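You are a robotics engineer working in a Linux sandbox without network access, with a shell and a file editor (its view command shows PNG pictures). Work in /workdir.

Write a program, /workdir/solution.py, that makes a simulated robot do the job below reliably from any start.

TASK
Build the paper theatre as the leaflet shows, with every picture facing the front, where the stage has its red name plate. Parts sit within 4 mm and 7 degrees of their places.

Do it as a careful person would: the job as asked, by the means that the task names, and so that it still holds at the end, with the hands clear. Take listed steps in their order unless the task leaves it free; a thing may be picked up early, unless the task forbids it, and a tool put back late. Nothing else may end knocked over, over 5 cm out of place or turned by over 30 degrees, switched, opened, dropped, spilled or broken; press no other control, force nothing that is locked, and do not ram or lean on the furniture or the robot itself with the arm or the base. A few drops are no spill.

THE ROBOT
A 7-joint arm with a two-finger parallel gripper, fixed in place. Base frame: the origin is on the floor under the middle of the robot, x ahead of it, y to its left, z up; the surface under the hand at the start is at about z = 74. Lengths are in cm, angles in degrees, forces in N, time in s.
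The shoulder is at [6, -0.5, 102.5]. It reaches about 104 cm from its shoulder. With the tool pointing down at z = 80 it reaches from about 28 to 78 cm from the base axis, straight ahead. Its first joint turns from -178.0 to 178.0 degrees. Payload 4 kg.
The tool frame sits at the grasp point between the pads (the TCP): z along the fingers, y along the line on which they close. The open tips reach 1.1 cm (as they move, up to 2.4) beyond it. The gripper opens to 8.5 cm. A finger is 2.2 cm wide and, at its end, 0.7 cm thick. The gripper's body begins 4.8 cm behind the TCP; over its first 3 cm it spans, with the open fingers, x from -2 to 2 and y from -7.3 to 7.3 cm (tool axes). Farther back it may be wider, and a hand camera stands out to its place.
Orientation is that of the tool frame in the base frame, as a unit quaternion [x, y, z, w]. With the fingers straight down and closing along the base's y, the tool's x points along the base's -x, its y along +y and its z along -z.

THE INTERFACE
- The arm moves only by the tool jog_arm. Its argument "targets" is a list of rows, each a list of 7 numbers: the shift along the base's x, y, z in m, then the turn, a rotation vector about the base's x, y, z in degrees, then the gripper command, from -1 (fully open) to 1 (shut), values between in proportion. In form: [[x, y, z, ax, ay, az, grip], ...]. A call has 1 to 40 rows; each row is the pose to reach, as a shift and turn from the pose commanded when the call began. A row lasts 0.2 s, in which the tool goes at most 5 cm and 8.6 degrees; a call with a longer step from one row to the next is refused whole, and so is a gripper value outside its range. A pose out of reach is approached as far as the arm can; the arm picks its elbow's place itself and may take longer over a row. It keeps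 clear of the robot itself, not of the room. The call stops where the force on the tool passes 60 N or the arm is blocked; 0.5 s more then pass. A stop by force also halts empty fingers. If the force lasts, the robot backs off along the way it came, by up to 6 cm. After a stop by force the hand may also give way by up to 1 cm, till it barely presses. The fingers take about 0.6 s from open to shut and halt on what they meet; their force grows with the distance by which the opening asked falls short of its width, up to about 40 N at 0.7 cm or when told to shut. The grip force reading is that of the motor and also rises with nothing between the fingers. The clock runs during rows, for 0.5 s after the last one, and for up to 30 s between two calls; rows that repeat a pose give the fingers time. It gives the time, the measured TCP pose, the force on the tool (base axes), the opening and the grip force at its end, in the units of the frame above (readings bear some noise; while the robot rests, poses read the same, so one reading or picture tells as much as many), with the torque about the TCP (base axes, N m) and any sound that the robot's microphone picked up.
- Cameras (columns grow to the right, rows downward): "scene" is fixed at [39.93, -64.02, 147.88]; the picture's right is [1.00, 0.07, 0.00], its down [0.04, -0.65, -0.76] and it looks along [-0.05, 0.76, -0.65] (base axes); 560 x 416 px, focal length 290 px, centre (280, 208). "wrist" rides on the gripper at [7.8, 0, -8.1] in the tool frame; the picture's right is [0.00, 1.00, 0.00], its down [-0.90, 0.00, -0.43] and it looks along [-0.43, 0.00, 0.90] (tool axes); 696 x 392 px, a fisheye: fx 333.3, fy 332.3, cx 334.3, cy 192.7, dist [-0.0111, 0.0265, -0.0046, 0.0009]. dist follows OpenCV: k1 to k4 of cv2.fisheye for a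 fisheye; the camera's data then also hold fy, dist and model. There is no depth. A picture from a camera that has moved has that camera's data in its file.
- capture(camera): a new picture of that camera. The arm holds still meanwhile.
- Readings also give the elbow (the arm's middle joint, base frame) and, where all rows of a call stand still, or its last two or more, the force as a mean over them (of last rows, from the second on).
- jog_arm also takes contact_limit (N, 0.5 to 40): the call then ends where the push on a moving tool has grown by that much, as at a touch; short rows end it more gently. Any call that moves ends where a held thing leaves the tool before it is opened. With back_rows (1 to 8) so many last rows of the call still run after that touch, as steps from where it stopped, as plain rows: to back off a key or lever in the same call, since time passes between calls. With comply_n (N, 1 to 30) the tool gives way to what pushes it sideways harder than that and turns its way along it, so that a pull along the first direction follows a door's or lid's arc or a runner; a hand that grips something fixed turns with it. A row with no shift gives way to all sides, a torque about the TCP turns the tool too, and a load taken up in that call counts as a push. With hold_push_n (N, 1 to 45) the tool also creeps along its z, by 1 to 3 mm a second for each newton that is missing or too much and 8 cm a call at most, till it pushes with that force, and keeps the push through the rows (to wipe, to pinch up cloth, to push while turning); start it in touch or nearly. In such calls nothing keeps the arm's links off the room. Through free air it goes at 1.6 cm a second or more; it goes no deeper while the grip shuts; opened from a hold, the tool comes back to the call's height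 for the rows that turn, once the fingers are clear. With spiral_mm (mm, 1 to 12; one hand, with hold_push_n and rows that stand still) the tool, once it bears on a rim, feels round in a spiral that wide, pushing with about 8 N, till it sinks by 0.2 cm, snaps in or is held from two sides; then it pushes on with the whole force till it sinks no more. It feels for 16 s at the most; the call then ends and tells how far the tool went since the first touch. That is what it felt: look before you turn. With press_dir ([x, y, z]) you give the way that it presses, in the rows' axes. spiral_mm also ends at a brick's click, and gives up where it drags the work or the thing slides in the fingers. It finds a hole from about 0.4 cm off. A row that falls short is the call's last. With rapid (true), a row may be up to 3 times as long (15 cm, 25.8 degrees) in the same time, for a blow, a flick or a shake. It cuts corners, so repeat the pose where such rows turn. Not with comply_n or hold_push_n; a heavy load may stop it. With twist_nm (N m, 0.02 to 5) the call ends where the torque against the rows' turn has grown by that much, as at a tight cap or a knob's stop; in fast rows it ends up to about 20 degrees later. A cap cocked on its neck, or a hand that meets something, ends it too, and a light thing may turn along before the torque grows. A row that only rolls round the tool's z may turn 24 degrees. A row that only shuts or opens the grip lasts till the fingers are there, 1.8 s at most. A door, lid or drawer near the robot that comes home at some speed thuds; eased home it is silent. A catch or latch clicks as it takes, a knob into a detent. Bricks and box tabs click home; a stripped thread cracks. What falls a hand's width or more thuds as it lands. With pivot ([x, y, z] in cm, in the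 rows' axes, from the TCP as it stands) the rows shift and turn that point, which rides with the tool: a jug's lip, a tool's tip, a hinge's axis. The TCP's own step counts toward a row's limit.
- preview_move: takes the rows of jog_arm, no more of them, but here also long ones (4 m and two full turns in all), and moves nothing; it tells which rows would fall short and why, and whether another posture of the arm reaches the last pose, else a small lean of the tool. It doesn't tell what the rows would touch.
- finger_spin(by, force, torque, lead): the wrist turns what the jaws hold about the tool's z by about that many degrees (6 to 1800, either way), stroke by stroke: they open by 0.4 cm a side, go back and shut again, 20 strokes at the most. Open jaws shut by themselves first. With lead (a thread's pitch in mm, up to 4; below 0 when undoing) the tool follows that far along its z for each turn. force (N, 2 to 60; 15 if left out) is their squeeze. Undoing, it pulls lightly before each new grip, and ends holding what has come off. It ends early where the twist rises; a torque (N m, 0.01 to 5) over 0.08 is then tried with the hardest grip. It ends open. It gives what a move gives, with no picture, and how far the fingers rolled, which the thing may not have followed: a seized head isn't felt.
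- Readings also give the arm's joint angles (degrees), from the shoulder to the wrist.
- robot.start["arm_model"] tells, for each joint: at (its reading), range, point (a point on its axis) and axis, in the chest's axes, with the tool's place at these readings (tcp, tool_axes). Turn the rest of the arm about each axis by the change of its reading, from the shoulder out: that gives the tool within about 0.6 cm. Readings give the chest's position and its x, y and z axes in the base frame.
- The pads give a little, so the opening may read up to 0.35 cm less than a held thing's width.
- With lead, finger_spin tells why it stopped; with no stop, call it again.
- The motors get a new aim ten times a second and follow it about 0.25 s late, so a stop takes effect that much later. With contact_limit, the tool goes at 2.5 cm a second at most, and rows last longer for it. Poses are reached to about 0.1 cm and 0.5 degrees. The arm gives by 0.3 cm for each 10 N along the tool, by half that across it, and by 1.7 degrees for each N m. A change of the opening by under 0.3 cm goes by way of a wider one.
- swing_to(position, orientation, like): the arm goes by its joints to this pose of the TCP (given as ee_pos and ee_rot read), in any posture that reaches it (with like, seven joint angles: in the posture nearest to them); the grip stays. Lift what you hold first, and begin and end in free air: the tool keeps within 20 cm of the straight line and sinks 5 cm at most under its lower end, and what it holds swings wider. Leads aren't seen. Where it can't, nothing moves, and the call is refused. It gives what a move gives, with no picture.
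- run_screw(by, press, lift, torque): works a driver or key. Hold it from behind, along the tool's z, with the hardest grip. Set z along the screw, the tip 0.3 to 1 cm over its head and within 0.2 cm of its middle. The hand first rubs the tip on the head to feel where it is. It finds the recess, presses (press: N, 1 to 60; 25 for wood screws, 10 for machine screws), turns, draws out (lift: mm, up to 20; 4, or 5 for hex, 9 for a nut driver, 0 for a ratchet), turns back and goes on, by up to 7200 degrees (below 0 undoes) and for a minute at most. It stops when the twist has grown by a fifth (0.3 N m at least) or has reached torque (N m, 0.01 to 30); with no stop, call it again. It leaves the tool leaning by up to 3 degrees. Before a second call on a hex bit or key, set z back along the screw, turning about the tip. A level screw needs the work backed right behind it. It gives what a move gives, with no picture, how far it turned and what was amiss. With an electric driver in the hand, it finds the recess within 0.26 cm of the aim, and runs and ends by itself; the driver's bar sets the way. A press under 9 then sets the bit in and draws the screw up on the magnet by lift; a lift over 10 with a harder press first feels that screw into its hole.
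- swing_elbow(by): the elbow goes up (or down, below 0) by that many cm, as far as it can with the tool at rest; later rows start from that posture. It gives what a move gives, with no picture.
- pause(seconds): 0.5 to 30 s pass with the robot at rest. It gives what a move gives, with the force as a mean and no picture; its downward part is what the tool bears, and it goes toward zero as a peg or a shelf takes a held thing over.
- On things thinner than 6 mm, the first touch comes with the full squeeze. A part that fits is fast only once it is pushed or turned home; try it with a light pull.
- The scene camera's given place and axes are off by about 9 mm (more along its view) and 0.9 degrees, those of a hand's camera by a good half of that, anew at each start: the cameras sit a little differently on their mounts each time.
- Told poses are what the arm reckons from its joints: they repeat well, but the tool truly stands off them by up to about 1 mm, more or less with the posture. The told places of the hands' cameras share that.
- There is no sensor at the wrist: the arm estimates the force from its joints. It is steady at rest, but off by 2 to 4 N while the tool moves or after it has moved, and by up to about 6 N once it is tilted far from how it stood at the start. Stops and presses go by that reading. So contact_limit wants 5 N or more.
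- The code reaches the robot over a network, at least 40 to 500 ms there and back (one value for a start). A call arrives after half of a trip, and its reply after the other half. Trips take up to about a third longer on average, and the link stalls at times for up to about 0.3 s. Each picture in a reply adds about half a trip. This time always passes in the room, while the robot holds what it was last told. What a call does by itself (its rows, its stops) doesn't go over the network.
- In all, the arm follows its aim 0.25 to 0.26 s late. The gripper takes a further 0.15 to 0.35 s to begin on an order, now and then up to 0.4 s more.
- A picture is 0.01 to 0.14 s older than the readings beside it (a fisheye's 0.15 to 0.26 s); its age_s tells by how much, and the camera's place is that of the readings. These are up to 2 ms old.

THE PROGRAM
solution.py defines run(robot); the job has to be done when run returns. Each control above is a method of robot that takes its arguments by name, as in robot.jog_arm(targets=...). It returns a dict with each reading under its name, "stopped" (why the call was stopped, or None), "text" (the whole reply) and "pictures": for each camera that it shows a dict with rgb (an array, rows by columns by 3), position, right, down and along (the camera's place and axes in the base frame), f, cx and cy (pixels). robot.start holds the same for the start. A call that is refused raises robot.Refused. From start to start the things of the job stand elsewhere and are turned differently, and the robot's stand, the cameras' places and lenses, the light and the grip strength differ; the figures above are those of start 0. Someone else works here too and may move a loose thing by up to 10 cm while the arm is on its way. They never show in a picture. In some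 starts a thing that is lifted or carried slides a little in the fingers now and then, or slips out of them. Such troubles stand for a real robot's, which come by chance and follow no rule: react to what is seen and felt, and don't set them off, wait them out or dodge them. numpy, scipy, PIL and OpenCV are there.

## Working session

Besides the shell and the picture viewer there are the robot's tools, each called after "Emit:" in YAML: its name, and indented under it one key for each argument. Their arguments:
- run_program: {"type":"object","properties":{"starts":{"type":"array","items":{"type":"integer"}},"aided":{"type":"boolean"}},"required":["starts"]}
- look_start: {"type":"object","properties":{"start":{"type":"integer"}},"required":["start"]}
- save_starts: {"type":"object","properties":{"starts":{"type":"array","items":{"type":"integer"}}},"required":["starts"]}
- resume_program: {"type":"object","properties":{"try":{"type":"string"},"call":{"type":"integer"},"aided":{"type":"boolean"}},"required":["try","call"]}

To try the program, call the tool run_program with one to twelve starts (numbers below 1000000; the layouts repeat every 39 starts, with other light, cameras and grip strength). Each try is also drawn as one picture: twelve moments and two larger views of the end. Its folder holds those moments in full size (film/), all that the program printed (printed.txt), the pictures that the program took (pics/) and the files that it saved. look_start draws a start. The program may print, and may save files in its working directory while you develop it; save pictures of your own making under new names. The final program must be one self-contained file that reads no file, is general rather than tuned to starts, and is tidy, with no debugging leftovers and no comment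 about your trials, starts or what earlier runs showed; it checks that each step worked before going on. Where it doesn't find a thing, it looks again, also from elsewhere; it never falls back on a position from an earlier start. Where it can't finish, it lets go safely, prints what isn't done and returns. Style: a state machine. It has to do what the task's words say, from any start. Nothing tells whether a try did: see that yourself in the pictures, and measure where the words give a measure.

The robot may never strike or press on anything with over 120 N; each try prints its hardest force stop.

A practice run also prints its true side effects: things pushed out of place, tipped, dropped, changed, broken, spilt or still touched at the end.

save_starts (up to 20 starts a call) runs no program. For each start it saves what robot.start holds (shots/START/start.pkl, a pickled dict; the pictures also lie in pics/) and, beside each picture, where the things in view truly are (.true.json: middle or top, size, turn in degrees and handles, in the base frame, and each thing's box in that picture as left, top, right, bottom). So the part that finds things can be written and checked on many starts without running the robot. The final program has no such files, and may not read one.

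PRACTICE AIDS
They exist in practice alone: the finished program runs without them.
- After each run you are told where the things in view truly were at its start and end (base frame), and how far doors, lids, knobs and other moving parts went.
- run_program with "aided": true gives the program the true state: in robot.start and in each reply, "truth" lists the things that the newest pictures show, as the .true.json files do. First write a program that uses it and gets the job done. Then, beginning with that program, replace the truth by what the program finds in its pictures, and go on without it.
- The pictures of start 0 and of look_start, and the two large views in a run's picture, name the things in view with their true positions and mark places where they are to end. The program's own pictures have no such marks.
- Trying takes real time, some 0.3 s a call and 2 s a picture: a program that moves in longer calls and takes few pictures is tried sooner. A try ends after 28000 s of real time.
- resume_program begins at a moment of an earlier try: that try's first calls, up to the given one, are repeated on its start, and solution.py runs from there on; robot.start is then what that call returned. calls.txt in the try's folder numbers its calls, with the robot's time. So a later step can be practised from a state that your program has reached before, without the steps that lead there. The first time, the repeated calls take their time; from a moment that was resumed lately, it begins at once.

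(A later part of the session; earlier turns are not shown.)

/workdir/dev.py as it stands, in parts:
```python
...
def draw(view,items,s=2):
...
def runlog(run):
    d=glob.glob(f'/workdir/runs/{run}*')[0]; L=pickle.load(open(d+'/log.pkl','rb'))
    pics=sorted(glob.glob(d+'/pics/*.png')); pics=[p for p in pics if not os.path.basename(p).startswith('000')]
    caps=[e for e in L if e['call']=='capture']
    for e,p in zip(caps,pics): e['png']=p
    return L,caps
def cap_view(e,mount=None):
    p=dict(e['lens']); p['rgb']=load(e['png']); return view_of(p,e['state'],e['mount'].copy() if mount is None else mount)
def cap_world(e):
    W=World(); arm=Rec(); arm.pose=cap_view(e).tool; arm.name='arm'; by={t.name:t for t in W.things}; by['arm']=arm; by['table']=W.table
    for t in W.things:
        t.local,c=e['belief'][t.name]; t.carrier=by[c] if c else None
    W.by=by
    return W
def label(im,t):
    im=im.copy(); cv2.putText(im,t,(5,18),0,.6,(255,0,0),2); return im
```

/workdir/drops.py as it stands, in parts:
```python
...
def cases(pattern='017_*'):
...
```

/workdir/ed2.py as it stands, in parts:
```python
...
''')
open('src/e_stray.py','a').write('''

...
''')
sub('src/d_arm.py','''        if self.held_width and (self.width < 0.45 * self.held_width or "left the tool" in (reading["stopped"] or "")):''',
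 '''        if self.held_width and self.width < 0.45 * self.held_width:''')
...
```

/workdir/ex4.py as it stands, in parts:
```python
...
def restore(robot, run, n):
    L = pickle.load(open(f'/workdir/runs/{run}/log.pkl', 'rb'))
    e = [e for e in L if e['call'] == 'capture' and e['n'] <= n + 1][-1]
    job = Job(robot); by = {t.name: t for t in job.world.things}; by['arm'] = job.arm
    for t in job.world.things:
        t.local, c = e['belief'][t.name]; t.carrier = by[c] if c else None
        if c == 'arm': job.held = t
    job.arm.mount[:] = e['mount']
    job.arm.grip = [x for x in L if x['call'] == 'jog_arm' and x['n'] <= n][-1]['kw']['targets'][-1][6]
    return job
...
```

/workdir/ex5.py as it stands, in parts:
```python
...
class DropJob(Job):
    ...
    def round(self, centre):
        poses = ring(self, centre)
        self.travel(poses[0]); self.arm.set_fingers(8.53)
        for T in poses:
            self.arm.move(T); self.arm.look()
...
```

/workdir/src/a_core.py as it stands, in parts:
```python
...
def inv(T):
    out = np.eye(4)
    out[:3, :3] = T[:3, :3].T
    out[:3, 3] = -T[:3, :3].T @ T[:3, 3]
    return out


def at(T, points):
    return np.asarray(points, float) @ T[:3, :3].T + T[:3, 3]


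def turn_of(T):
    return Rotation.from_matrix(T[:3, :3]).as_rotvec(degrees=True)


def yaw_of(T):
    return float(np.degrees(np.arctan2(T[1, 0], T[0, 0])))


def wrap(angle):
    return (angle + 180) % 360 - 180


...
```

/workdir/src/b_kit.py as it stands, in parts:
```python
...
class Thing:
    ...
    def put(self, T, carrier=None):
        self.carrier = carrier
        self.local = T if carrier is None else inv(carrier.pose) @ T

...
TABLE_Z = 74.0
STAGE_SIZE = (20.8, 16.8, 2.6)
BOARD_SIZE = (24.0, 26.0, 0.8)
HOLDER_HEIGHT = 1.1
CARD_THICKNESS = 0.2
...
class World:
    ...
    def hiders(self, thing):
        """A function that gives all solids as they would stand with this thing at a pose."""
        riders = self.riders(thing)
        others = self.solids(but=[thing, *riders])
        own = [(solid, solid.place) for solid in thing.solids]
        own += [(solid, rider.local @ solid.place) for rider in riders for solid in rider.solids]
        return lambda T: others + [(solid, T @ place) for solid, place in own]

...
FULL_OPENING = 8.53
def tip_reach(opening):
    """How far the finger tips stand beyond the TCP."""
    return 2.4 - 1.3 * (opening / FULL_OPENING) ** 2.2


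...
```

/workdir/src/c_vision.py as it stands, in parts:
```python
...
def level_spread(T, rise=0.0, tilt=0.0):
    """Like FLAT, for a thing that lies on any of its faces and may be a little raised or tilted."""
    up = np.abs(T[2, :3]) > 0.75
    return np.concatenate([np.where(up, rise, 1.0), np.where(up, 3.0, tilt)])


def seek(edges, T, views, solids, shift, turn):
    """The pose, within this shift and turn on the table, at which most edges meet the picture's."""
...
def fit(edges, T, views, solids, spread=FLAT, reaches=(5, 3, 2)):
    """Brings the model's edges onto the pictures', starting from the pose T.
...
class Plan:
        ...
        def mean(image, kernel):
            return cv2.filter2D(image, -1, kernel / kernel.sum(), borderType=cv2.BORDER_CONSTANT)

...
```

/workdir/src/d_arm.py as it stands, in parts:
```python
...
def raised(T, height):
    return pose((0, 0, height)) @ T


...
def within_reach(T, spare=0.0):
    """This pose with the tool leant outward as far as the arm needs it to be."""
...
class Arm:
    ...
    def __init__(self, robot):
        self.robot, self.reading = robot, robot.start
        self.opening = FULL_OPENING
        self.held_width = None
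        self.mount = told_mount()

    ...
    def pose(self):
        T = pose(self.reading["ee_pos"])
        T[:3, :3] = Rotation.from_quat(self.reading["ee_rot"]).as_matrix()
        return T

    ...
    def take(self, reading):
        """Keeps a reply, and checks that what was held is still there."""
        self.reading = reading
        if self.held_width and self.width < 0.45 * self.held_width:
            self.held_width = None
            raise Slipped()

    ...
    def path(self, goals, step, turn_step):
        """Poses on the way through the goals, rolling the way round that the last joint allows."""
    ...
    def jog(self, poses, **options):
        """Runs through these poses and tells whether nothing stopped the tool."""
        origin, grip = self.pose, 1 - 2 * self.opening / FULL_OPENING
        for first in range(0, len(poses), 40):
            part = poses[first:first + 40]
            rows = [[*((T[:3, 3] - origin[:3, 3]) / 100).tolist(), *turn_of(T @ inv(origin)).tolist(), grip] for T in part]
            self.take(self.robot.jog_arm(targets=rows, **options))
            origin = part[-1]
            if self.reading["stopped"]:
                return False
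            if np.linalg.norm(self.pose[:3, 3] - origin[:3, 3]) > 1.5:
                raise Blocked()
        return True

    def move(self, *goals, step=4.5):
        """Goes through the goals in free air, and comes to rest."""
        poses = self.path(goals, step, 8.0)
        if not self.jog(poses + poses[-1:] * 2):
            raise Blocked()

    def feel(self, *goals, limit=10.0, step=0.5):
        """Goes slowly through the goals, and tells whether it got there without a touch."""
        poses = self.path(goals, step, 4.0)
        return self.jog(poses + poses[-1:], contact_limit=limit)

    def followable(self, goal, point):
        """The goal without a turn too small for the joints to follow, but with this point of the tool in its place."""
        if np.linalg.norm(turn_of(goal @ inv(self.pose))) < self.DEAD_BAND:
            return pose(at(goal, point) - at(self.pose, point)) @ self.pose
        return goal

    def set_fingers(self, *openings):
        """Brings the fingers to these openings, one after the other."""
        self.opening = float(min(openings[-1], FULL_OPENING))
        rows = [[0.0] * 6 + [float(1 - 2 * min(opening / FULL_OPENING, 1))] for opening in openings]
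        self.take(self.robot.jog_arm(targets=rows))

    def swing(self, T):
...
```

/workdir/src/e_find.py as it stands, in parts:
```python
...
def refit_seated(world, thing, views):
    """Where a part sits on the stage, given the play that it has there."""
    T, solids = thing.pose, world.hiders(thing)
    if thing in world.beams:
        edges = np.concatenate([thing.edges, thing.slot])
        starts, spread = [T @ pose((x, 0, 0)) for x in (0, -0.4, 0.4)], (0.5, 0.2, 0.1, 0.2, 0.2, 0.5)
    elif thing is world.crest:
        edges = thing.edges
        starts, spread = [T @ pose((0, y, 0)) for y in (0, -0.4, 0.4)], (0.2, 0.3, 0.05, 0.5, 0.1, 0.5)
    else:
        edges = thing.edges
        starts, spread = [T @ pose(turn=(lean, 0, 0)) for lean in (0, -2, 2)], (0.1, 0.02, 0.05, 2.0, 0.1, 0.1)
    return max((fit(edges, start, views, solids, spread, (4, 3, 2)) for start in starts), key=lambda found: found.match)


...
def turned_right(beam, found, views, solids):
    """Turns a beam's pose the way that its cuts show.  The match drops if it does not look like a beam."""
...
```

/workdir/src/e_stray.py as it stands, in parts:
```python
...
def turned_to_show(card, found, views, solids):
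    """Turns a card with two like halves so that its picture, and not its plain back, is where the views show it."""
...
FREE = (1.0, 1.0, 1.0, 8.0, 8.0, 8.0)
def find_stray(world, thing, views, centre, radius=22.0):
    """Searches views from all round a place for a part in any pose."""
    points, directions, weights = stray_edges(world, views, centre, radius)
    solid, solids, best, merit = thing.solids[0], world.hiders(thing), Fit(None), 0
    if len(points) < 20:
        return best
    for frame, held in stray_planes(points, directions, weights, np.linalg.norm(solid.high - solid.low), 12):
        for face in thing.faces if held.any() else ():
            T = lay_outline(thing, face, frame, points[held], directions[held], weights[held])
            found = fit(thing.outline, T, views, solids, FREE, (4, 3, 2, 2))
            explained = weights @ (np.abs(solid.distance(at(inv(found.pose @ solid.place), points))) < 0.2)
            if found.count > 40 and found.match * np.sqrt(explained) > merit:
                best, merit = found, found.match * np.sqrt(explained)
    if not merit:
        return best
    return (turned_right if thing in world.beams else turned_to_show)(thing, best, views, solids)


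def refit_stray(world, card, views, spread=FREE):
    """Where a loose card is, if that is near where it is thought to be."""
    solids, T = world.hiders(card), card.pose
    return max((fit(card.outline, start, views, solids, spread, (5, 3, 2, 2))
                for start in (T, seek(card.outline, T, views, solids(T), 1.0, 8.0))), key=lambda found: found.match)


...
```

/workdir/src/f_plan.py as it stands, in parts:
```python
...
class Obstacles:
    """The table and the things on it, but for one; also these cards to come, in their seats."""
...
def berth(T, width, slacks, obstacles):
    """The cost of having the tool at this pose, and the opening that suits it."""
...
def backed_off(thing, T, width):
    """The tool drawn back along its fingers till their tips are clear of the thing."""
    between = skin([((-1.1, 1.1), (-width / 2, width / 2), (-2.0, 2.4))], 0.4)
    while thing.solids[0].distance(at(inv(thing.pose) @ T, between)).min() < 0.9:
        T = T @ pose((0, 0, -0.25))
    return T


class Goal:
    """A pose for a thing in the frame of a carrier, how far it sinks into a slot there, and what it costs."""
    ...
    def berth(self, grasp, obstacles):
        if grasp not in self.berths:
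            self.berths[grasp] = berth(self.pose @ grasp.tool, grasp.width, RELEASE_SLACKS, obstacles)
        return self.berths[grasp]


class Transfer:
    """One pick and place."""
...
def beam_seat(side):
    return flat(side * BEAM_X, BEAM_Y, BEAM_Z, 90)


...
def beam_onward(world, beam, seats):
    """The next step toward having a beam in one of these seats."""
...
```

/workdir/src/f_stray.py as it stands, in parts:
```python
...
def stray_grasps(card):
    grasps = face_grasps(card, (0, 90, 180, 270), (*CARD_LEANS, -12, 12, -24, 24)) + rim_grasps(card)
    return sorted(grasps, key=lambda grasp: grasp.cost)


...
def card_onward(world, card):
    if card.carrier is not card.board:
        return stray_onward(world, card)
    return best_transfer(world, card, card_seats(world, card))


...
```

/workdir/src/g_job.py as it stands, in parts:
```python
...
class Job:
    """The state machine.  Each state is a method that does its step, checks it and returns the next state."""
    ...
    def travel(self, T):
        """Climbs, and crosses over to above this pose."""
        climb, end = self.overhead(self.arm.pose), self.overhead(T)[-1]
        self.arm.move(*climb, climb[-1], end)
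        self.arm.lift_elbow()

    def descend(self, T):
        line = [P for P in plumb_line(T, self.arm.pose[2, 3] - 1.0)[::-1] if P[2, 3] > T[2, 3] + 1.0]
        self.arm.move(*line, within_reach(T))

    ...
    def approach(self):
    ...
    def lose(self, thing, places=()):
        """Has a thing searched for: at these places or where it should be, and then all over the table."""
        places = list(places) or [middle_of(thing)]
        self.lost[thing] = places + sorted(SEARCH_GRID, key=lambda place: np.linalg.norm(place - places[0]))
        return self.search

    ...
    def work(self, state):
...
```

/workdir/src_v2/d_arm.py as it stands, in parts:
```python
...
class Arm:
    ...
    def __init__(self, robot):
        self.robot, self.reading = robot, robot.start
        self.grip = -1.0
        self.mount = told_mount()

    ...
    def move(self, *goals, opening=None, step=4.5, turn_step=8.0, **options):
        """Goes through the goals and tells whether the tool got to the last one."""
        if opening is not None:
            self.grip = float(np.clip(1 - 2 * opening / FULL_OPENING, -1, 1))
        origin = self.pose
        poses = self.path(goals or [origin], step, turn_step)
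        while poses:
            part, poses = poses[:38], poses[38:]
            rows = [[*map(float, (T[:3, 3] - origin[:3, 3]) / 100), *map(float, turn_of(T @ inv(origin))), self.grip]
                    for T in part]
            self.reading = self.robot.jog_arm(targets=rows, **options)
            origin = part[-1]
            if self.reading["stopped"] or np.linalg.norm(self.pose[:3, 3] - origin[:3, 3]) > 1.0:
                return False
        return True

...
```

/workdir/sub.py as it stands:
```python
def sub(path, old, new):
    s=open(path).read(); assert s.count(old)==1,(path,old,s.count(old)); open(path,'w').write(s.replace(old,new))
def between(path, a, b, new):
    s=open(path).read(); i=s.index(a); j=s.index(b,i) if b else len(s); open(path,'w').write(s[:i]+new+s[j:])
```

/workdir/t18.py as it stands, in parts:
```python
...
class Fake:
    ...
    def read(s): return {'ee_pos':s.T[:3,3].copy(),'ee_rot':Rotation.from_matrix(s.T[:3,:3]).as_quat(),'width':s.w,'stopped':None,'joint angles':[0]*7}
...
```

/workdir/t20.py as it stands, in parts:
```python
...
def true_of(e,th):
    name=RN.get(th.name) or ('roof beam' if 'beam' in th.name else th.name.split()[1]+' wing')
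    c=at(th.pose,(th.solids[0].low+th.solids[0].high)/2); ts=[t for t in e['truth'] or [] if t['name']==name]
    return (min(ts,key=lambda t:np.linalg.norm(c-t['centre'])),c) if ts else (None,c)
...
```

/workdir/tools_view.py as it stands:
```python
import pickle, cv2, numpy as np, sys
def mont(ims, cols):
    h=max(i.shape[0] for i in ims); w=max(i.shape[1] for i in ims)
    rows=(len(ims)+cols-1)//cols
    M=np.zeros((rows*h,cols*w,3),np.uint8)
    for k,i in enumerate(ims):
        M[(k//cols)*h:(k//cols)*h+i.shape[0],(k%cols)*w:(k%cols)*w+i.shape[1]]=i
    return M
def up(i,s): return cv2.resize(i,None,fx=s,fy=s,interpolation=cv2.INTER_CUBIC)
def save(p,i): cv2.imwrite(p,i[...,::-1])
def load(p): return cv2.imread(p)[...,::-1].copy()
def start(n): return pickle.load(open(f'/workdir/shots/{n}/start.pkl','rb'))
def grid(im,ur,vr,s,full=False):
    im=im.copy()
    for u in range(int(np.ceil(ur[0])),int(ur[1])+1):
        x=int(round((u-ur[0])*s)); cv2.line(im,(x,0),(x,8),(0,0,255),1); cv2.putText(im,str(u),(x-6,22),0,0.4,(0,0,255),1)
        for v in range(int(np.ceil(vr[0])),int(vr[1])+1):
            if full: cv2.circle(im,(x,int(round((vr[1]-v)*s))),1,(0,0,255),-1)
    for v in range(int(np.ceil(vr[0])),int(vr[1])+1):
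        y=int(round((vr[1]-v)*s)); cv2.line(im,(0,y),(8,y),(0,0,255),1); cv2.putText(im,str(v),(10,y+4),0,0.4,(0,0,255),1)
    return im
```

```bash
cd /workdir && export OMP_NUM_THREADS=1 OPENBLAS_NUM_THREADS=1 && cp -r src src_v4 && python3 - <<'E'
from drops import *
for i,(run,name,caps,t) in enumerate(cases('017_*')): print(i,run,name,'call',caps[0]['n']-1,t and (t['centre'],t['tilt']))
E
cat > ex6.py <<'E'

import pickle
def restore(robot, run, n):
    L = pickle.load(open(f'/workdir/runs/{run}/log.pkl', 'rb'))
    e = [e for e in L if e['call'] == 'capture' and e['n'] <= n + 1][-1]
    job = Job(robot); by = {t.name: t for t in job.world.things}; by['arm'] = job.arm; by['table'] = job.world.table
    for t in job.world.things:
        t.local, c = e['belief'][t.name]; t.carrier = by[c] if c else None
    job.arm.mount[:] = e['mount']; job.calibrated = True; job.by = by
    job.arm.opening = 4.265 * (1 - [x for x in L if x['call'] == 'jog_arm' and x['n'] <= n][-1]['kw']['targets'][-1][6])
    return job, e
def run(robot):
    job, e = restore(robot, RUN, _N0); W = job.world; thing = job.by[e['thing']]
    for (r, name), T in pickle.load(open('/workdir/strays.pkl', 'rb')).items():
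        if r == RUN and job.by[name].pose is None and name != thing.name: job.by[name].put(T, W.table)
    def only(world):
        tr = card_onward(world, thing) if thing in W.cards else beam_onward(world, thing, [beam_seat(1)])
        print('{%s}' % (tr and '%s %s w%.1f c%.0f' % ('seat' if tr.goal.final else tr.goal.carrier.name[:5], tr.grasp.on_rim, tr.grasp.width, tr.cost)), end='')
        return tr
    globals()['next_transfer'] = only
    choose = job.choose
    job.choose = lambda: job.finish if thing.carrier is W.stage or job.tries[f'pick up the {thing.name}'] >= 5 else choose
    job.work(job.lose(thing, [job.arm.pose[:2, 3]]))
E
cat > rs.sh <<'E'
#!/bin/bash
# usage: rs.sh run call -> build a resume driver
cd /workdir && printf "\nRUN='$1'; _N0=$2\n" > v/cfg.py && ./build.sh v/cfg.py ${3:-ex6.py} z_dev.py
E
chmod +x rs.sh
```

```text
0 017_start123 flower urn call 86 ([56.0, -3.4, 76.7], 90)
1 017_start123 left tree call 170 ([56.8, -19.6, 75.5], 88)
2 017_start123 left column call 214 ([55.9, -28.4, 0.1], 90)
3 017_start123 arch call 258 ([55.8, -25.9, 76.1], 91)
4 017_start123 first beam call 283 ([65.3, 50.7, 75.1], 0)
5 017_start123 second beam call 308 ([42.2, 5.4, 75.1], 0)
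6 017_start123 crest call 333 ([59.7, 15.7, 76.0], 90)
7 017_start126 footlights call 106 ([51.4, 43.3, 76.1], 90)
8 017_start126 right tree call 191 ([49.7, -9.2, 80.3], 28)
9 017_start130 fountain call 46 ([47.5, 22.8, 78.0], 67)
10 017_start130 armchair call 70 ([21.1, 27.2, 0.1], 90)
11 017_start130 flower urn call 94 ([56.5, 26.0, 76.7], 75)
12 017_start130 footlights call 118 ([47.8, -11.1, 74.5], 103)
13 017_start130 right tree call 202 ([56.3, -15.0, 80.9], 13)
14 017_start130 first beam call 286 ([69.6, 23.4, 75.2], 67)
15 017_start135 fountain call 44 ([43.1, 33.4, 77.8], 74)
16 017_start135 armchair call 68 ([47.5, 36.2, 77.6], 31)
17 017_start144 armchair call 65 ([55.9, 0.0, 76.7], 90)
```

```bash
cd /workdir && ./rs.sh 017_start144 65 && sed -n 63,67p runs/017_start144/calls.txt | cut -c1-150
```

```text
63 116.5 s jog_arm
64 118.1 s jog_arm
65 119.2 s jog_arm
66 119.2 s capture
67 121.8 s jog_arm
```

Emit:
resume_program:
  try: "017_start144"
  call: 65
  aided: true

```text
start 144: the program ran to its end; ended at 442 s after 133 calls; force stops 0; side effects: none; picture: runs/018_start144/film.png
truly, at the start (base frame, cm): theatre stage middle [57.5, -0.9, 75.3], turned -89.0 degrees; fountain figure middle [47.6, 32.0, 78.2], turned -90.0 degrees; armchair figure middle [47.5, 38.4, 78.0], turned -90.0 degrees; flower urn figure middle [53.6, 32.0, 78.0], turned -90.0 degrees; dancer figure middle [53.5, 38.4, 78.7], turned -90.0 degrees; footlight strip middle [59.6, 35.2, 76.7], turned -90.0 degrees; garden backdrop middle [66.8, -25.8, 81.2], turned -91.0 degrees; tree wing middle [53.5, -20.4, 81.0], turned -91.0 degrees; tree wing middle [53.3, -30.6, 81.0], turned -91.0 degrees; column wing middle [46.7, -19.7, 81.0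], turned -91.0 degrees; column wing middle [46.5, -31.1, 81.0], turned -91.0 degrees; stage arch middle [60.0, -25.7, 81.2], turned -91.0 degrees; roof beam middle [46.1, 8.9, 75.1], turned -4.0 degrees; roof beam middle [52.6, 21.1, 75.9], turned -90.0 degrees; roof crest middle [66.1, 31.0, 77.2], turned -90.0 degrees; figure board middle [56.1, 31.0, 74.9], turned -90.0 degrees
truly, at the end (base frame, cm): theatre stage middle [57.5, -0.9, 75.3], turned -89.0 degrees; fountain figure middle [61.7, -0.8, 78.7], turned -89.0 degrees; armchair figure middle [57.5, -4.0, 76.7], turned -76.0 degrees; flower urn figure middle [53.6, 32.1, 78.0], turned -90.0 degrees; dancer figure middle [53.6, 38.4, 78.7], turned -90.0 degrees; footlight strip middle [59.6, 35.2, 76.7], turned -90.0 degrees; garden backdrop middle [66.8, -25.8, 81.2], turned -91.0 degrees; tree wing middle [53.5, -20.4, 81.0], turned -91.0 degrees; tree wing middle [53.3, -30.6, 81.0], turned -91.0 degrees; column wing middle [46.7, -19.7, 81.0], turned -91.0 degrees; column wing middle [46.5, -31.1, 81.0], turned -91.0 degrees; stage arch middle [60.0, -25.7, 81.2], turned -91.0 degrees; roof beam middle [46.1, 8.9, 75.1], turned -4.0 degrees; roof beam middle [52.6, 21.1, 75.9], turned -90.0 degrees; roof crest middle [66.1, 31.0, 77.2], turned -90.0 degrees; scenery board middle [56.8, -25.6, 74.9], turned -91.0 degrees
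{table True w4.2 c26}<90 grip>search armchair>{table True w4.2 c23}<113 grip>search armchair>{table True w4.2 c24}<136 grip>search armchair>{table True w4.2 c25}<159 grip>search armchair>{table True w4.2 c24}<182 grip>search armchair>The theatre is built.
clock 442.3 cpu 129 calls 133
```

```bash
cd /workdir && export OMP_NUM_THREADS=1 OPENBLAS_NUM_THREADS=1 && cat > t32.py <<'E'
# calls lo..hi of a run, with belief vs truth at looks; saves pictures of the looks to v/a.png
from t20 import *
run,lo,hi=sys.argv[1],int(sys.argv[2]),int(sys.argv[3]); L,C=runlog(run); ims=[]
for e in L:
    if not lo<=e['n']<=hi: continue
    s=e['state']
    if e['call']=='capture':
        W=cap_world(e); th=W.by.get(e['thing'] or e['lost'][0]); v=cap_view(e)
        t,c=true_of(e,th) if th.pose is not None else (None,None)
        print(e['n'],e['tag'],'look',t and ((np.array(t['centre'])-c).round(2).tolist(),'tilt',t['tilt'],round(np.degrees(np.arccos(th.pose[2,2]))),'yaw',t['yaw'],round(yaw_of(th.pose))))
        if e['tag']!='search' or len(sys.argv)>4:
            im=draw(v,[(th.outline,th.pose,W.hiders(th)(th.pose))] if th.pose is not None else [],1); ims.append(label(im[:,130:560],'%d %s'%(e['n'],e['tag'])))
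    elif e['tag']!='search': print(e['n'],e['tag'],len(e['kw'].get('targets',[])),s['ee_pos'],'w',s['width'],'g',s['grip_force'],'F',s['ft_force'],(s['stopped'] or '')[:30])
if ims: save('v/a.png',mont(ims[:12],4 if len(ims)>3 else len(ims)))
E
timeout 200 python3 t32.py 018 78 112
```

```text
79 search look None
80 approach 23 [56.01, 0.16, 92.91] w 8.52 g 0.0 F [0.0, 1.4, -0.3] 
81 approach 0 [56.03, 0.09, 92.95] w 8.52 g 0.1 F [0.8, 1.9, -0.7] 
82 approach 1 [56.03, 0.09, 92.95] w 6.12 g 0.1 F [0.8, 1.8, -0.8] 
83 approach look ([-0.08, 0.06, 0.17], 'tilt', 90, 91, 'yaw', -89.0, -90)
84 approach 6 [55.81, 0.18, 80.01] w 6.12 g 0.1 F [0.1, 2.5, -0.5] 
85 approach look ([0.01, 0.09, 0.2], 'tilt', 90, 91, 'yaw', -89.0, -89)
86 grip 12 [55.89, 0.04, 78.65] w 6.12 g 0.0 F [0.4, 0.5, 1.7] stopped in row 10: the force o
87 grip 3 [55.89, 0.05, 78.87] w 6.12 g 0.0 F [1.0, 0.9, -0.1] 
88 grip 1 [56.0, 0.08, 79.16] w 0.0 g 28.8 F [1.6, 1.5, 4.4] 
89 grip 1 [55.98, 0.07, 79.18] w 6.16 g 0.0 F [1.2, 0.6, -0.6] 
93 search look ([0.31, -2.01, 0.2], 'tilt', 90, 91, 'yaw', -83.0, -89)
95 search look ([0.31, -2.01, 0.2], 'tilt', 90, 91, 'yaw', -83.0, -89)
97 search look ([0.31, -2.01, 0.2], 'tilt', 90, 91, 'yaw', -83.0, -89)
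99 search look ([0.31, -2.01, 0.2], 'tilt', 90, 91, 'yaw', -83.0, -89)
101 search look ([0.31, -2.01, 0.2], 'tilt', 90, 91, 'yaw', -83.0, -89)
103 search look ([0.31, -2.01, 0.2], 'tilt', 90, 91, 'yaw', -83.0, -89)
104 approach 24 [56.21, -2.04, 92.94] w 8.52 g 0.1 F [1.6, 1.4, -1.8] 
105 approach 1 [56.21, -2.04, 92.94] w 6.12 g 0.0 F [1.8, 1.5, -1.8] 
106 approach look ([-0.02, -0.01, 0.15], 'tilt', 90, 92, 'yaw', -83.0, -83)
107 approach 6 [56.07, -2.03, 80.06] w 6.12 g 0.1 F [0.1, 0.7, -1.9] 
108 approach look ([0.05, -0.03, 0.18], 'tilt', 90, 92, 'yaw', -83.0, -83)
109 grip 12 [56.1, -1.97, 78.52] w 6.12 g 0.0 F [-0.2, 1.6, 0.5] stopped in row 11: the force o
110 grip 3 [56.18, -2.01, 78.75] w 6.12 g 0.0 F [0.2, 1.7, -2.2] 
111 grip 1 [56.32, -1.8, 79.19] w 0.0 g 29.4 F [0.3, 2.8, 5.9] 
112 grip 1 [56.35, -1.85, 79.18] w 6.16 g 0.1 F [1.0, 2.0, -1.4] 
```

View /workdir/v/a.png

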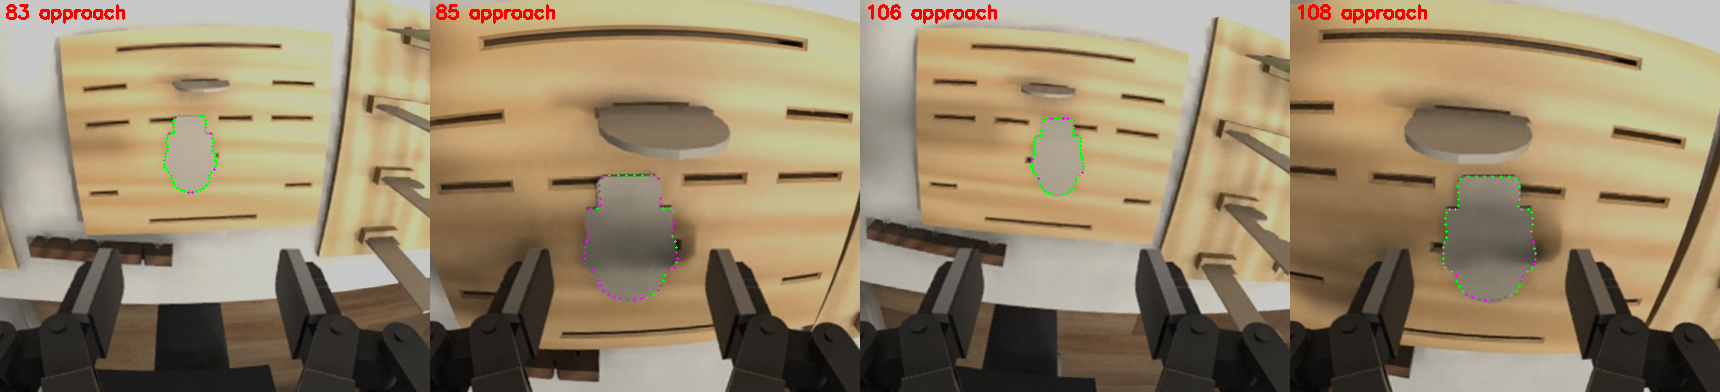

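```bash
cd /workdir && export OMP_NUM_THREADS=1 OPENBLAS_NUM_THREADS=1 && python3 - <<'E'
from dev import *
L,C=runlog('018')
for e in L:
    if e['tag']=='grip':
        s=e['state']; R=Rotation.from_quat(s['ee_rot']).as_matrix(); print(e['n'],'z',s['ee_pos'][2],'w',s['width'],'x-slope %.1f y-slope %.1f'%(np.degrees(R[2,0]),np.degrees(R[2,1])),s['ft_force'],s['moment'])
    if e['tag']=='approach' and e['call']=='capture': W=cap_world(e); T=W.by['armchair'].pose; print('  card',T[:3,3],np.degrees(T[2,[0,2]]))
E
```

```text
  card [59.18  -0.046 76.571] [ 3.325 -0.644]
  card [59.085 -0.047 76.54 ] [ 3.344 -0.749]
86 z 78.65 w 6.12 x-slope 0.8 y-slope 3.3 [0.4, 0.5, 1.7] [-0.02, 0.05, 0.0]
87 z 78.87 w 6.12 x-slope 0.8 y-slope 3.4 [1.0, 0.9, -0.1] [0.0, 0.06, -0.05]
88 z 79.16 w 0.0 x-slope 0.8 y-slope 3.4 [1.6, 1.5, 4.4] [-0.08, 0.1, -0.02]
89 z 79.18 w 6.16 x-slope 0.6 y-slope 3.4 [1.2, 0.6, -0.6] [-0.08, 0.09, -0.06]
  card [59.395 -1.706 76.64 ] [ 1.07  -1.562]
  card [59.33  -1.689 76.616] [ 1.065 -1.707]
109 z 78.52 w 6.12 x-slope 1.8 y-slope 0.6 [-0.2, 1.6, 0.5] [-0.25, -0.08, -0.1]
110 z 78.75 w 6.12 x-slope 1.5 y-slope 1.1 [0.2, 1.7, -2.2] [-0.11, -0.08, -0.09]
111 z 79.19 w 0.0 x-slope 1.8 y-slope 1.3 [0.3, 2.8, 5.9] [0.09, 0.08, -0.03]
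112 z 79.18 w 6.16 x-slope 1.8 y-slope 1.3 [1.0, 2.0, -1.4] [-0.2, 0.08, -0.06]
  card [59.801 -1.565 76.529] [2.526 1.103]
  card [59.77  -1.627 76.511] [2.509 1.104]
132 z 78.57 w 6.12 x-slope -0.9 y-slope 2.0 [-0.2, 1.1, -1.0] [-0.23, 0.03, -0.08]
133 z 78.77 w 6.12 x-slope -0.9 y-slope 2.1 [0.2, 1.3, -2.3] [-0.13, -0.03, -0.12]
134 z 79.18 w 0.0 x-slope -0.8 y-slope 2.1 [0.5, 3.4, 4.7] [-0.02, -0.05, -0.11]
135 z 79.16 w 6.16 x-slope -0.7 y-slope 2.0 [0.9, 1.5, -0.7] [-0.15, -0.08, -0.12]
  card [60.186 -2.299 76.514] [2.833 0.986]
  card [60.122 -2.336 76.495] [2.847 0.78 ]
155 z 78.61 w 6.12 x-slope -1.0 y-slope 2.7 [-1.3, 0.5, 0.6] [-0.09, -0.12, -0.08]
156 z 78.81 w 6.12 x-slope -1.0 y-slope 2.7 [-0.4, 1.0, -1.6] [-0.15, -0.07, -0.03]
157 z 79.16 w 0.0 x-slope -0.6 y-slope 2.5 [-0.1, 1.6, 3.7] [-0.12, -0.08, 0.05]
158 z 79.15 w 6.16 x-slope -0.6 y-slope 2.5 [-0.2, 0.6, -1.8] [-0.09, -0.03, 0.01]
  card [60.529 -3.007 76.559] [ 2.254 -0.17 ]
  card [60.488 -3.04  76.542] [ 2.257 -0.265]
178 z 78.54 w 6.12 x-slope 0.1 y-slope 1.8 [1.2, 0.3, 0.5] [-0.18, 0.3, 0.03]
179 z 78.77 w 6.12 x-slope 0.1 y-slope 1.9 [1.7, 1.8, -1.5] [-0.22, 0.22, -0.05]
180 z 79.15 w 0.0 x-slope 0.3 y-slope 1.9 [0.4, 3.7, 5.2] [-0.15, 0.23, -0.12]
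181 z 79.12 w 6.2 x-slope 0.3 y-slope 1.9 [0.7, 2.0, -1.5] [-0.24, 0.04, -0.02]
```

```bash
cd /workdir && export OMP_NUM_THREADS=1 OPENBLAS_NUM_THREADS=1 && cat > ed3.py <<'E'
from sub import *
sub('src/e_stray.py','''def refit_stray(world, card, views, spread=FREE):
    """Where a loose card is, if that is near where it is thought to be."""
    solids, T = world.hiders(card), card.pose
    return max((fit(card.outline, start, views, solids, spread, (5, 3, 2, 2))
                for start in (T, seek(card.outline, T, views, solids(T), 1.0, 8.0))), key=lambda found: found.match)
''','''LEVELS = TABLE_Z + CARD_THICKNESS / 2 + np.array([0, BOARD_SIZE[2], BOARD_SIZE[2] + HOLDER_HEIGHT, STAGE_SIZE[2]])


def levelled(world, card, found, views):
    """The fit with the card exactly level, if it seems to lie flat on the table, a board, holders or the stage."""
    T, centre = found.pose, card.spots.mean(0)
    heights = at(T, card.spots)[:, 2]
    level = LEVELS[np.abs(LEVELS - heights.mean()).argmin()]
    if np.ptp(heights) > 0.55 or abs(heights.mean() - level) > 0.4:
        return found
    T = pose(turn=np.degrees(np.cross(T[:3, 1], (0, 0, np.sign(T[2, 1]))))) @ T
    T[:3, 3] += (*at(found.pose, centre)[:2], level) - at(T, centre)
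    lying = fit(card.outline, T, views, world.hiders(card), level_spread(T), (4, 3, 2))
    return lying if lying.match > found.match - 0.12 else found


def refit_stray(world, card, views, spread=FREE):
    """Where a loose card is, if that is near where it is thought to be."""
    solids, T = world.hiders(card), card.pose
    fits = [fit(card.outline, start, views, solids, spread, (5, 3, 2, 2))
            for start in (T, seek(card.outline, T, views, solids(T), 1.0, 8.0))]
    return levelled(world, card, max(fits, key=lambda found: found.match), views)
''')
sub('src/e_stray.py','''    return (turned_right if thing in world.beams else turned_to_show)(thing, best, views, solids)

''','''    if thing in world.beams:
        return turned_right(thing, best, views, solids)
    return turned_to_show(thing, levelled(world, thing, best, views), views, solids)

''')
E
python3 ed3.py && cat > ex7.py <<'E'
exec(open('/workdir/ex6.py').read().split('def run(')[0])
def run(robot):
    job, e = restore(robot, RUN, _N0); W = job.world; card = job.by[e['thing']]; arm = job.arm
    card.grasps = stray_grasps(card)
    def truth():
        r = robot.capture(camera='wrist'); ts = [t for t in r['truth'] if 'armchair' in t['name']]
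        return ts and (ts[0]['centre'], ts[0]['tilt'])
    def refind():
        state = job.lose(card, [arm.pose[:2, 3]])
        while state == job.search: state = state()
    refind()
    for pitch, squeeze, press in [(0, .25, .1), (0, .5, .1), (0, 9, .1), (40, .25, .1), (40, .5, .1), (50, .35, .25), (40, 9, .25)]:
        ob = Obstacles(W, card); T0 = card.pose
        G = [g for g in card.grasps if g.on_rim and abs((T0 @ g.tool)[2, 2] + np.cos(np.radians(pitch))) < 0.02]
        costs = [g.cost + berth(T0 @ g.tool, g.width, g.slacks[:1], ob)[0] for g in G]; g = G[int(np.argmin(costs))]
        if not np.isfinite(min(costs)): print(pitch, 'no grasp'); continue
        job.transfer = Transfer(card, g, Goal(W.table, T0), (g.width + 1.6,) * 2, 0)
        while job.approach() != job.grip: pass
        T = card.pose @ g.tool; back = arm.pose[:3, 3] - T[:3, 3]
        way = [arm.followable(within_reach(pose(part * back) @ T), (0, 0, 2)) for part in (0.85, 0.4, 0)]
        arm.feel(*way, raised(way[-1], -0.8), limit=7.0, step=0.25); z0 = arm.pose[2, 3] - T[2, 3]
        growth = (tip_reach(g.width) - tip_reach(arm.width)) * -T[2, 2]
        arm.move(raised(arm.pose, growth - press)); z1 = arm.pose[2, 3] - T[2, 3]
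        arm.set_fingers(*[max(g.width - squeeze, 0)] * 3); w, f = arm.width, arm.reading['grip_force']; z2 = arm.pose[2, 3] - T[2, 3]; here = arm.pose
        arm.move(raised(arm.pose, 3.0), step=0.6)
        print('p%d sq%.2f W%.2f slope %.1f z %.2f %.2f %.2f -> w%.2f g%.0f lifted w%.2f' % (pitch, squeeze, g.width, np.degrees(here[2, 1]), z0, z1, z2, w, f, arm.width), truth())
        arm.move(raised(here, 0.3), step=0.6); arm.set_fingers(g.width + 1.5); arm.move(raised(arm.pose, 5))
        refind()
E
./rs.sh 017_start144 65 ex7.py
```

```text
(no output)
```

Emit:
resume_program:
  try: "017_start144"
  call: 65
  aided: true

```text
start 144: the program ran to its end; ended at 185 s after 23 calls; force stops 0; side effects: none; picture: runs/019_start144/film.png
truly, at the start (base frame, cm): theatre stage middle [57.5, -0.9, 75.3], turned -89.0 degrees; fountain figure middle [47.6, 32.0, 78.2], turned -90.0 degrees; armchair figure middle [47.5, 38.4, 78.0], turned -90.0 degrees; flower urn figure middle [53.6, 32.0, 78.0], turned -90.0 degrees; dancer figure middle [53.5, 38.4, 78.7], turned -90.0 degrees; footlight strip middle [59.6, 35.2, 76.7], turned -90.0 degrees; garden backdrop middle [66.8, -25.8, 81.2], turned -91.0 degrees; tree wing middle [53.5, -20.4, 81.0], turned -91.0 degrees; tree wing middle [53.3, -30.6, 81.0], turned -91.0 degrees; column wing middle [46.7, -19.7, 81.0], turned -91.0 degrees; column wing middle [46.5, -31.1, 81.0], turned -91.0 degrees; stage arch middle [60.0, -25.7, 81.2], turned -91.0 degrees; roof beam middle [46.1, 8.9, 75.1], turned -4.0 degrees; roof beam middle [52.6, 21.1, 75.9], turned -90.0 degrees; roof crest middle [66.1, 31.0, 77.2], turned -90.0 degrees; figure board middle [56.1, 31.0, 74.9],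 turned -90.0 degrees
truly, at the end (base frame, cm): theatre stage middle [57.5, -0.9, 75.3], turned -89.0 degrees; fountain figure middle [61.7, -0.8, 78.7], turned -89.0 degrees; armchair figure middle [56.0, 0.1, 76.7], turned -92.0 degrees; flower urn figure middle [53.6, 32.1, 78.0], turned -90.0 degrees; garden backdrop middle [66.8, -25.8, 81.2], turned -91.0 degrees; tree wing middle [53.5, -20.4, 81.0], turned -91.0 degrees; tree wing middle [53.3, -30.6, 81.0], turned -91.0 degrees; column wing middle [46.7, -19.7, 81.0], turned -91.0 degrees; column wing middle [46.5, -31.1, 81.0], turned -91.0 degrees; stage arch middle [60.0, -25.7, 81.2], turned -91.0 degrees; roof beam middle [46.1, 8.9, 75.1], turned -4.0 degrees; roof beam middle [52.6, 21.1, 75.9], turned -90.0 degrees; scenery board middle [56.8, -25.6, 74.9], turned -91.0 degrees; leaflet middle [85.8, 2.5, 87.3], turned -91.0 degrees; figure board middle [56.1, 31.0, 74.9], turned -90.0 degrees
[88  armchair LEFT]Traceback (most recent call last):
  File "solution.py", line 2278, in run
    _run(Logged(robot))
    ~~~~^^^^^^^^^^^^^^^
  File "solution.py", line 2230, in run
    arm.move(raised(arm.pose, 3.0), step=0.6)
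    ~~~~~~~~^^^^^^^^^^^^^^^^^^^^^^^^^^^^^^^^^
  File "solution.py", line 865, in move
    raise Blocked()
<run_path>.Blocked

clock 184.8 cpu 35 calls 23
```

```bash
cd /workdir && export OMP_NUM_THREADS=1 OPENBLAS_NUM_THREADS=1 && python3 - <<'E'
from dev import *
L,C=runlog('019')
for e in L[-6:]:
    if e['call']!='capture':
        s=e['state']; R=Rotation.from_quat(s['ee_rot']).as_matrix(); print(e['n'],'z',s['ee_pos'],'w',s['width'],s['grip_force'],'x-slope %.1f y-slope %.1f'%(np.degrees(R[2,0]),np.degrees(R[2,1])),s['ft_force'],e['tr']['width'],(s['stopped'] or '')[:50])
print(L[-2]['state']['text'][:600])
E
sed -i 's/^        arm.move(raised(arm.pose, 3.0), step=0.6)/        arm.jog(arm.path([raised(arm.pose, 3.0)], 0.6, 5))/' ex7.py && ./rs.sh 017_start144 65 ex7.py
```

```text
83 z [55.95, -0.0, 80.25] w 5.72 0.1 x-slope 0.0 y-slope -0.1 [1.1, 1.7, -0.3] 4.150000000000059 
85 z [55.97, -0.07, 78.53] w 5.72 0.3 x-slope 0.0 y-slope 0.0 [0.9, 1.2, 1.1] 4.150000000000059 stopped in row 11: the force on the tool changed b
86 z [55.96, -0.09, 78.66] w 5.72 0.1 x-slope 0.0 y-slope 0.0 [2.0, 0.6, -0.1] 4.150000000000059 
87 z [56.03, -0.18, 79.03] w 3.8 3.3 x-slope 0.2 y-slope -0.2 [1.2, -1.5, 4.5] 4.150000000000059 
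88 z [55.94, -0.11, 79.62] w 4.2 0.0 x-slope 0.2 y-slope -0.2 [0.7, 1.5, -0.4] 4.150000000000059 stopped in row 3: the held thing left the tool; th
clock: 183.7
ee_pos: [56.03, -0.18, 79.03]
ee_rot: [1.0, 0.009, 0.002, -0.002]
ft_force: [1.2, -1.5, 4.5]
mean force: [1.76, -0.63, 2.59]
moment: [0.09, 0.16, 0.0]
width: 3.8
grip_force: 3.3
joint angles: [14.7, 44.7, 24.4, 95.2, -24.4, 45.3, 21.9]
elbow: [34.91, 7.0, 132.21]
joints allow a turn about the tool's z of: [230.0, -220.0]
chest position: [-0.01, -0.01, 102.47]
chest axes: [[1.0, 0.0, 0.0001], [0.0, 1.0, 0.0], [-0.0001, 0.0, 1.0]]
```

```bash
cd /workdir && python3 - <<'E'
from sub import *
sub('src/d_arm.py','''        origin, grip = self.pose, 1 - 2 * self.opening / FULL_OPENING
''','''        origin = self.pose
''')
sub('src/d_arm.py','*turn_of(T @ inv(origin)).tolist(), grip] for T in part]','*turn_of(T @ inv(origin)).tolist(), self.grip] for T in part]')
sub('src/d_arm.py','        self.opening = FULL_OPENING\n','        self.grip = -1.0\n')
sub('src/d_arm.py','''        self.opening = float(min(openings[-1], FULL_OPENING))
        rows = [[0.0] * 6 + [float(1 - 2 * min(opening / FULL_OPENING, 1))] for opening in openings]
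''','''        rows = [[0.0] * 6 + [float(1 - 2 * min(opening / FULL_OPENING, 1))] for opening in openings]
        self.grip = rows[-1][6]
''')
sub('ex6.py',"job.arm.opening = 4.265 * (1 - [x for x in L if x['call'] == 'jog_arm' and x['n'] <= n][-1]['kw']['targets'][-1][6])","job.arm.grip = [x for x in L if x['call'] == 'jog_arm' and x['n'] <= n][-1]['kw']['targets'][-1][6]")
sub('ex7.py',"        arm.jog(arm.path([raised(arm.pose, 3.0)], 0.6, 5))\n","        arm.jog(arm.path([raised(arm.pose, 3.0)], 0.6, 5)); print('w%.2f' % arm.width, end=' '); arm.take(robot.pause(seconds=1.0))\n")
sub('ex7.py',"[(0, .25, .1), (0, .5, .1), (0, 9, .1), (40, .25, .1), (40, .5, .1), (50, .35, .25), (40, 9, .25)]","[(0, .25, -.05), (0, .45, -.05), (0, .7, -.05), (0, 9, -.05), (40, .3, 0), (40, .5, 0), (50, .4, .1), (40, 9, 0)]")
E
./rs.sh 017_start144 65 ex7.py
```

```text
(no output)
```

Emit:
resume_program:
  try: "017_start144"
  call: 65
  aided: true

```text
start 144: the program ran to its end; ended at 538 s after 239 calls; force stops 0; side effects: none; picture: runs/020_start144/film.png
truly, at the start (base frame, cm): theatre stage middle [57.5, -0.9, 75.3], turned -89.0 degrees; fountain figure middle [47.6, 32.0, 78.2], turned -90.0 degrees; armchair figure middle [47.5, 38.4, 78.0], turned -90.0 degrees; flower urn figure middle [53.6, 32.0, 78.0], turned -90.0 degrees; dancer figure middle [53.5, 38.4, 78.7], turned -90.0 degrees; footlight strip middle [59.6, 35.2, 76.7], turned -90.0 degrees; garden backdrop middle [66.8, -25.8, 81.2], turned -91.0 degrees; tree wing middle [53.5, -20.4, 81.0], turned -91.0 degrees; tree wing middle [53.3, -30.6, 81.0], turned -91.0 degrees; column wing middle [46.7, -19.7, 81.0], turned -91.0 degrees; column wing middle [46.5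, -31.1, 81.0], turned -91.0 degrees; stage arch middle [60.0, -25.7, 81.2], turned -91.0 degrees; roof beam middle [46.1, 8.9, 75.1], turned -4.0 degrees; roof beam middle [52.6, 21.1, 75.9], turned -90.0 degrees; roof crest middle [66.1, 31.0, 77.2], turned -90.0 degrees; figure board middle [56.1, 31.0, 74.9], turned -90.0 degrees
truly, at the end (base frame, cm): theatre stage middle [57.5, -0.9, 75.3], turned -89.0 degrees; fountain figure middle [61.7, -0.8, 78.7], turned -89.0 degrees; armchair figure middle [55.7, -0.2, 76.7], turned -86.0 degrees; flower urn figure middle [53.6, 32.1, 78.0], turned -90.0 degrees; dancer figure middle [53.6, 38.4, 78.7], turned -90.0 degrees; footlight strip middle [59.6, 35.2, 76.7], turned -90.0 degrees; garden backdrop middle [66.8, -25.8, 81.2], turned -91.0 degrees; tree wing middle [53.5, -20.4, 81.0], turned -91.0 degrees; tree wing middle [53.3, -30.6, 81.0], turned -91.0 degrees; column wing middle [46.7, -19.7, 81.0], turned -91.0 degrees; column wing middle [46.5, -31.1, 81.0], turned -91.0 degrees; stage arch middle [60.0, -25.7, 81.2], turned -91.0 degrees; roof beam middle [46.1, 8.9, 75.1], turned -4.0 degrees; roof beam middle [52.6, 21.1, 75.9], turned -90.0 degrees; roof crest middle [66.1, 31.0, 77.2], turned -90.0 degrees; scenery board middle [56.8, -25.6, 74.9], turned -91.0 degrees
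w3.88 p0 sq0.25 W4.15 slope -0.0 z -0.17 0.11 0.18 -> w3.88 g6 lifted w3.88 ([55.9, 0.0, 79.6], 90)
<94 >search armchair>[116  armchair LEFT]w3.72 p0 sq0.45 W4.15 slope -0.1 z -0.20 0.10 0.12 -> w4.08 g10 lifted w3.68 ([55.9, -0.1, 76.7], 90)
<122 >search armchair>w3.40 p0 sq0.70 W4.15 slope 0.1 z -0.19 0.14 0.35 -> w3.40 g0 lifted w3.40 ([56.0, -0.5, 76.7], 90)
<150 >search armchair>[172  armchair LEFT]w0.00 p0 sq9.00 W4.15 slope -0.1 z -0.18 0.11 0.45 -> w0.00 g29 lifted w0.00 ([56.1, 0.3, 76.7], 90)
<178 >search armchair>w3.72 p40 sq0.30 W4.05 slope -0.1 z -0.14 0.08 0.10 -> w3.72 g0 lifted w3.72 ([56.2, 0.3, 76.7], 90)
<206 >search armchair>w6.36 p40 sq0.50 W6.45 slope -0.1 z -0.30 0.00 0.08 -> w6.36 g14 lifted w6.36 ([56.3, 0.2, 79.6], 90)
<234 >search armchair>w6.40 p50 sq0.40 W6.45 slope 0.2 z -0.26 -0.12 0.07 -> w6.40 g10 lifted w6.40 ([56.3, 0.1, 79.5], 90)
<263 >search armchair>[285  armchair LEFT]w0.00 p40 sq9.00 W6.45 slope 0.1 z -0.34 -0.33 0.16 -> w6.28 g38 lifted w0.00 ([55.9, -0.2, 76.7], 90)
<291 >search armchair>clock 537.7 cpu 71 calls 239
```

```bash
cd /workdir && python3 - <<'E'
from sub import *
sub('src/b_kit.py','    return 2.4 - 1.3 * (opening / FULL_OPENING) ** 2.2','    return np.sqrt(5.715 ** 2 - (opening / 2 - 0.52) ** 2) - 3.28')
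E
cat > ex7.py <<'E'
exec(open('/workdir/ex6.py').read().split('def run(')[0])
def run(robot):
    job, e = restore(robot, RUN, _N0); W = job.world; card = job.by[e['thing']]; arm = job.arm
    card.grasps = stray_grasps(card); rng = np.random.default_rng(1); mid = (card.solids[0].low + card.solids[0].high) / 2
    def truth():
        r = robot.capture(camera='wrist'); ts = [t for t in r['truth'] if card.name.split()[-1] in t['name']]
        return ts and ts[0]
    def refind():
        state = job.lose(card, [arm.pose[:2, 3]])
        while state == job.search: state = state()
    refind(); y0 = yaw_of(card.pose) - truth()['yaw']
    for squeeze, press, pitch in product((.3, .45, .6), (-.03, .12), (0, 0, 0, 40, 50, 50)):
        ob = Obstacles(W, card); T0 = card.pose
        G = [g for g in card.grasps if g.on_rim and abs((T0 @ g.tool)[2, 2] + np.cos(np.radians(pitch))) < 0.02]
        costs = [g.cost + berth(T0 @ g.tool, g.width, g.slacks[:1], ob)[0] + 3 * rng.random() for g in G]; g = G[int(np.argmin(costs))]
        if not np.isfinite(min(costs)): print(pitch, 'no grasp'); continue
        T = card.pose @ g.tool; job.travel(T); arm.set_fingers(g.width + 1.6); job.descend(backed_off(card, T, g.width + 1.6))
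        back = arm.pose[:3, 3] - T[:3, 3]
        way = [arm.followable(within_reach(pose(part * back) @ T), (0, 0, 2)) for part in (0.85, 0.4, 0)]
        arm.feel(*way, raised(way[-1], -0.8), limit=7.0, step=0.25); z0 = arm.pose[2, 3]
        growth = (tip_reach(g.width) - tip_reach(arm.width)) * -T[2, 2]
        arm.move(raised(arm.pose, growth - press))
        arm.set_fingers(*[g.width + .35] * 2, *[g.width - squeeze] * 3); w, f = arm.width, arm.reading['grip_force']; z2 = arm.pose[2, 3] - z0 - growth; here = arm.pose
        ok = arm.jog(arm.path([raised(here, 2.0)], 0.5, 5)) and arm.jog(arm.path([raised(here, 12), pose((8, 0, 12)) @ here, raised(here, 12), raised(here, 2), raised(here, 2)], 4.5, 5))
        t = truth(); tip = at(g.tool, (0, 0, 2.2))
        print('sq%.2f pr%.2f p%d (%.1f %.1f) W%.2f dz%.2f w%+.2f g%.0f' % (squeeze, press, pitch, tip[0], tip[2], g.width, z2, w - g.width, f), 'HELD %.1f %d' % (t['centre'][2] - 78.7, t['tilt']) if t['centre'][2] > 77.5 else 'lost')
        if t['centre'][2] > 77.5: arm.jog(arm.path([raised(here, 0.2)], 0.6, 5))
        arm.set_fingers(g.width + 1.5); arm.jog(arm.path([raised(here, 5)], 3, 5))
        t = truth()
        if t and t['tilt'] == 90 and abs(t['centre'][2] - 76.7) < .1 and abs(wrap(t['yaw'] + y0 - yaw_of(T0))) < 60:
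            T = pose(turn=(0, 0, t['yaw'] + y0 - yaw_of(T0))) @ T0; T[:3, 3] += np.array(t['centre']) - at(T, mid); card.put(T, W.table)
        else: refind(); y0 = yaw_of(card.pose) - truth()['yaw']
E
./rs.sh 017_start144 65 ex7.py
```

```text
(no output)
```

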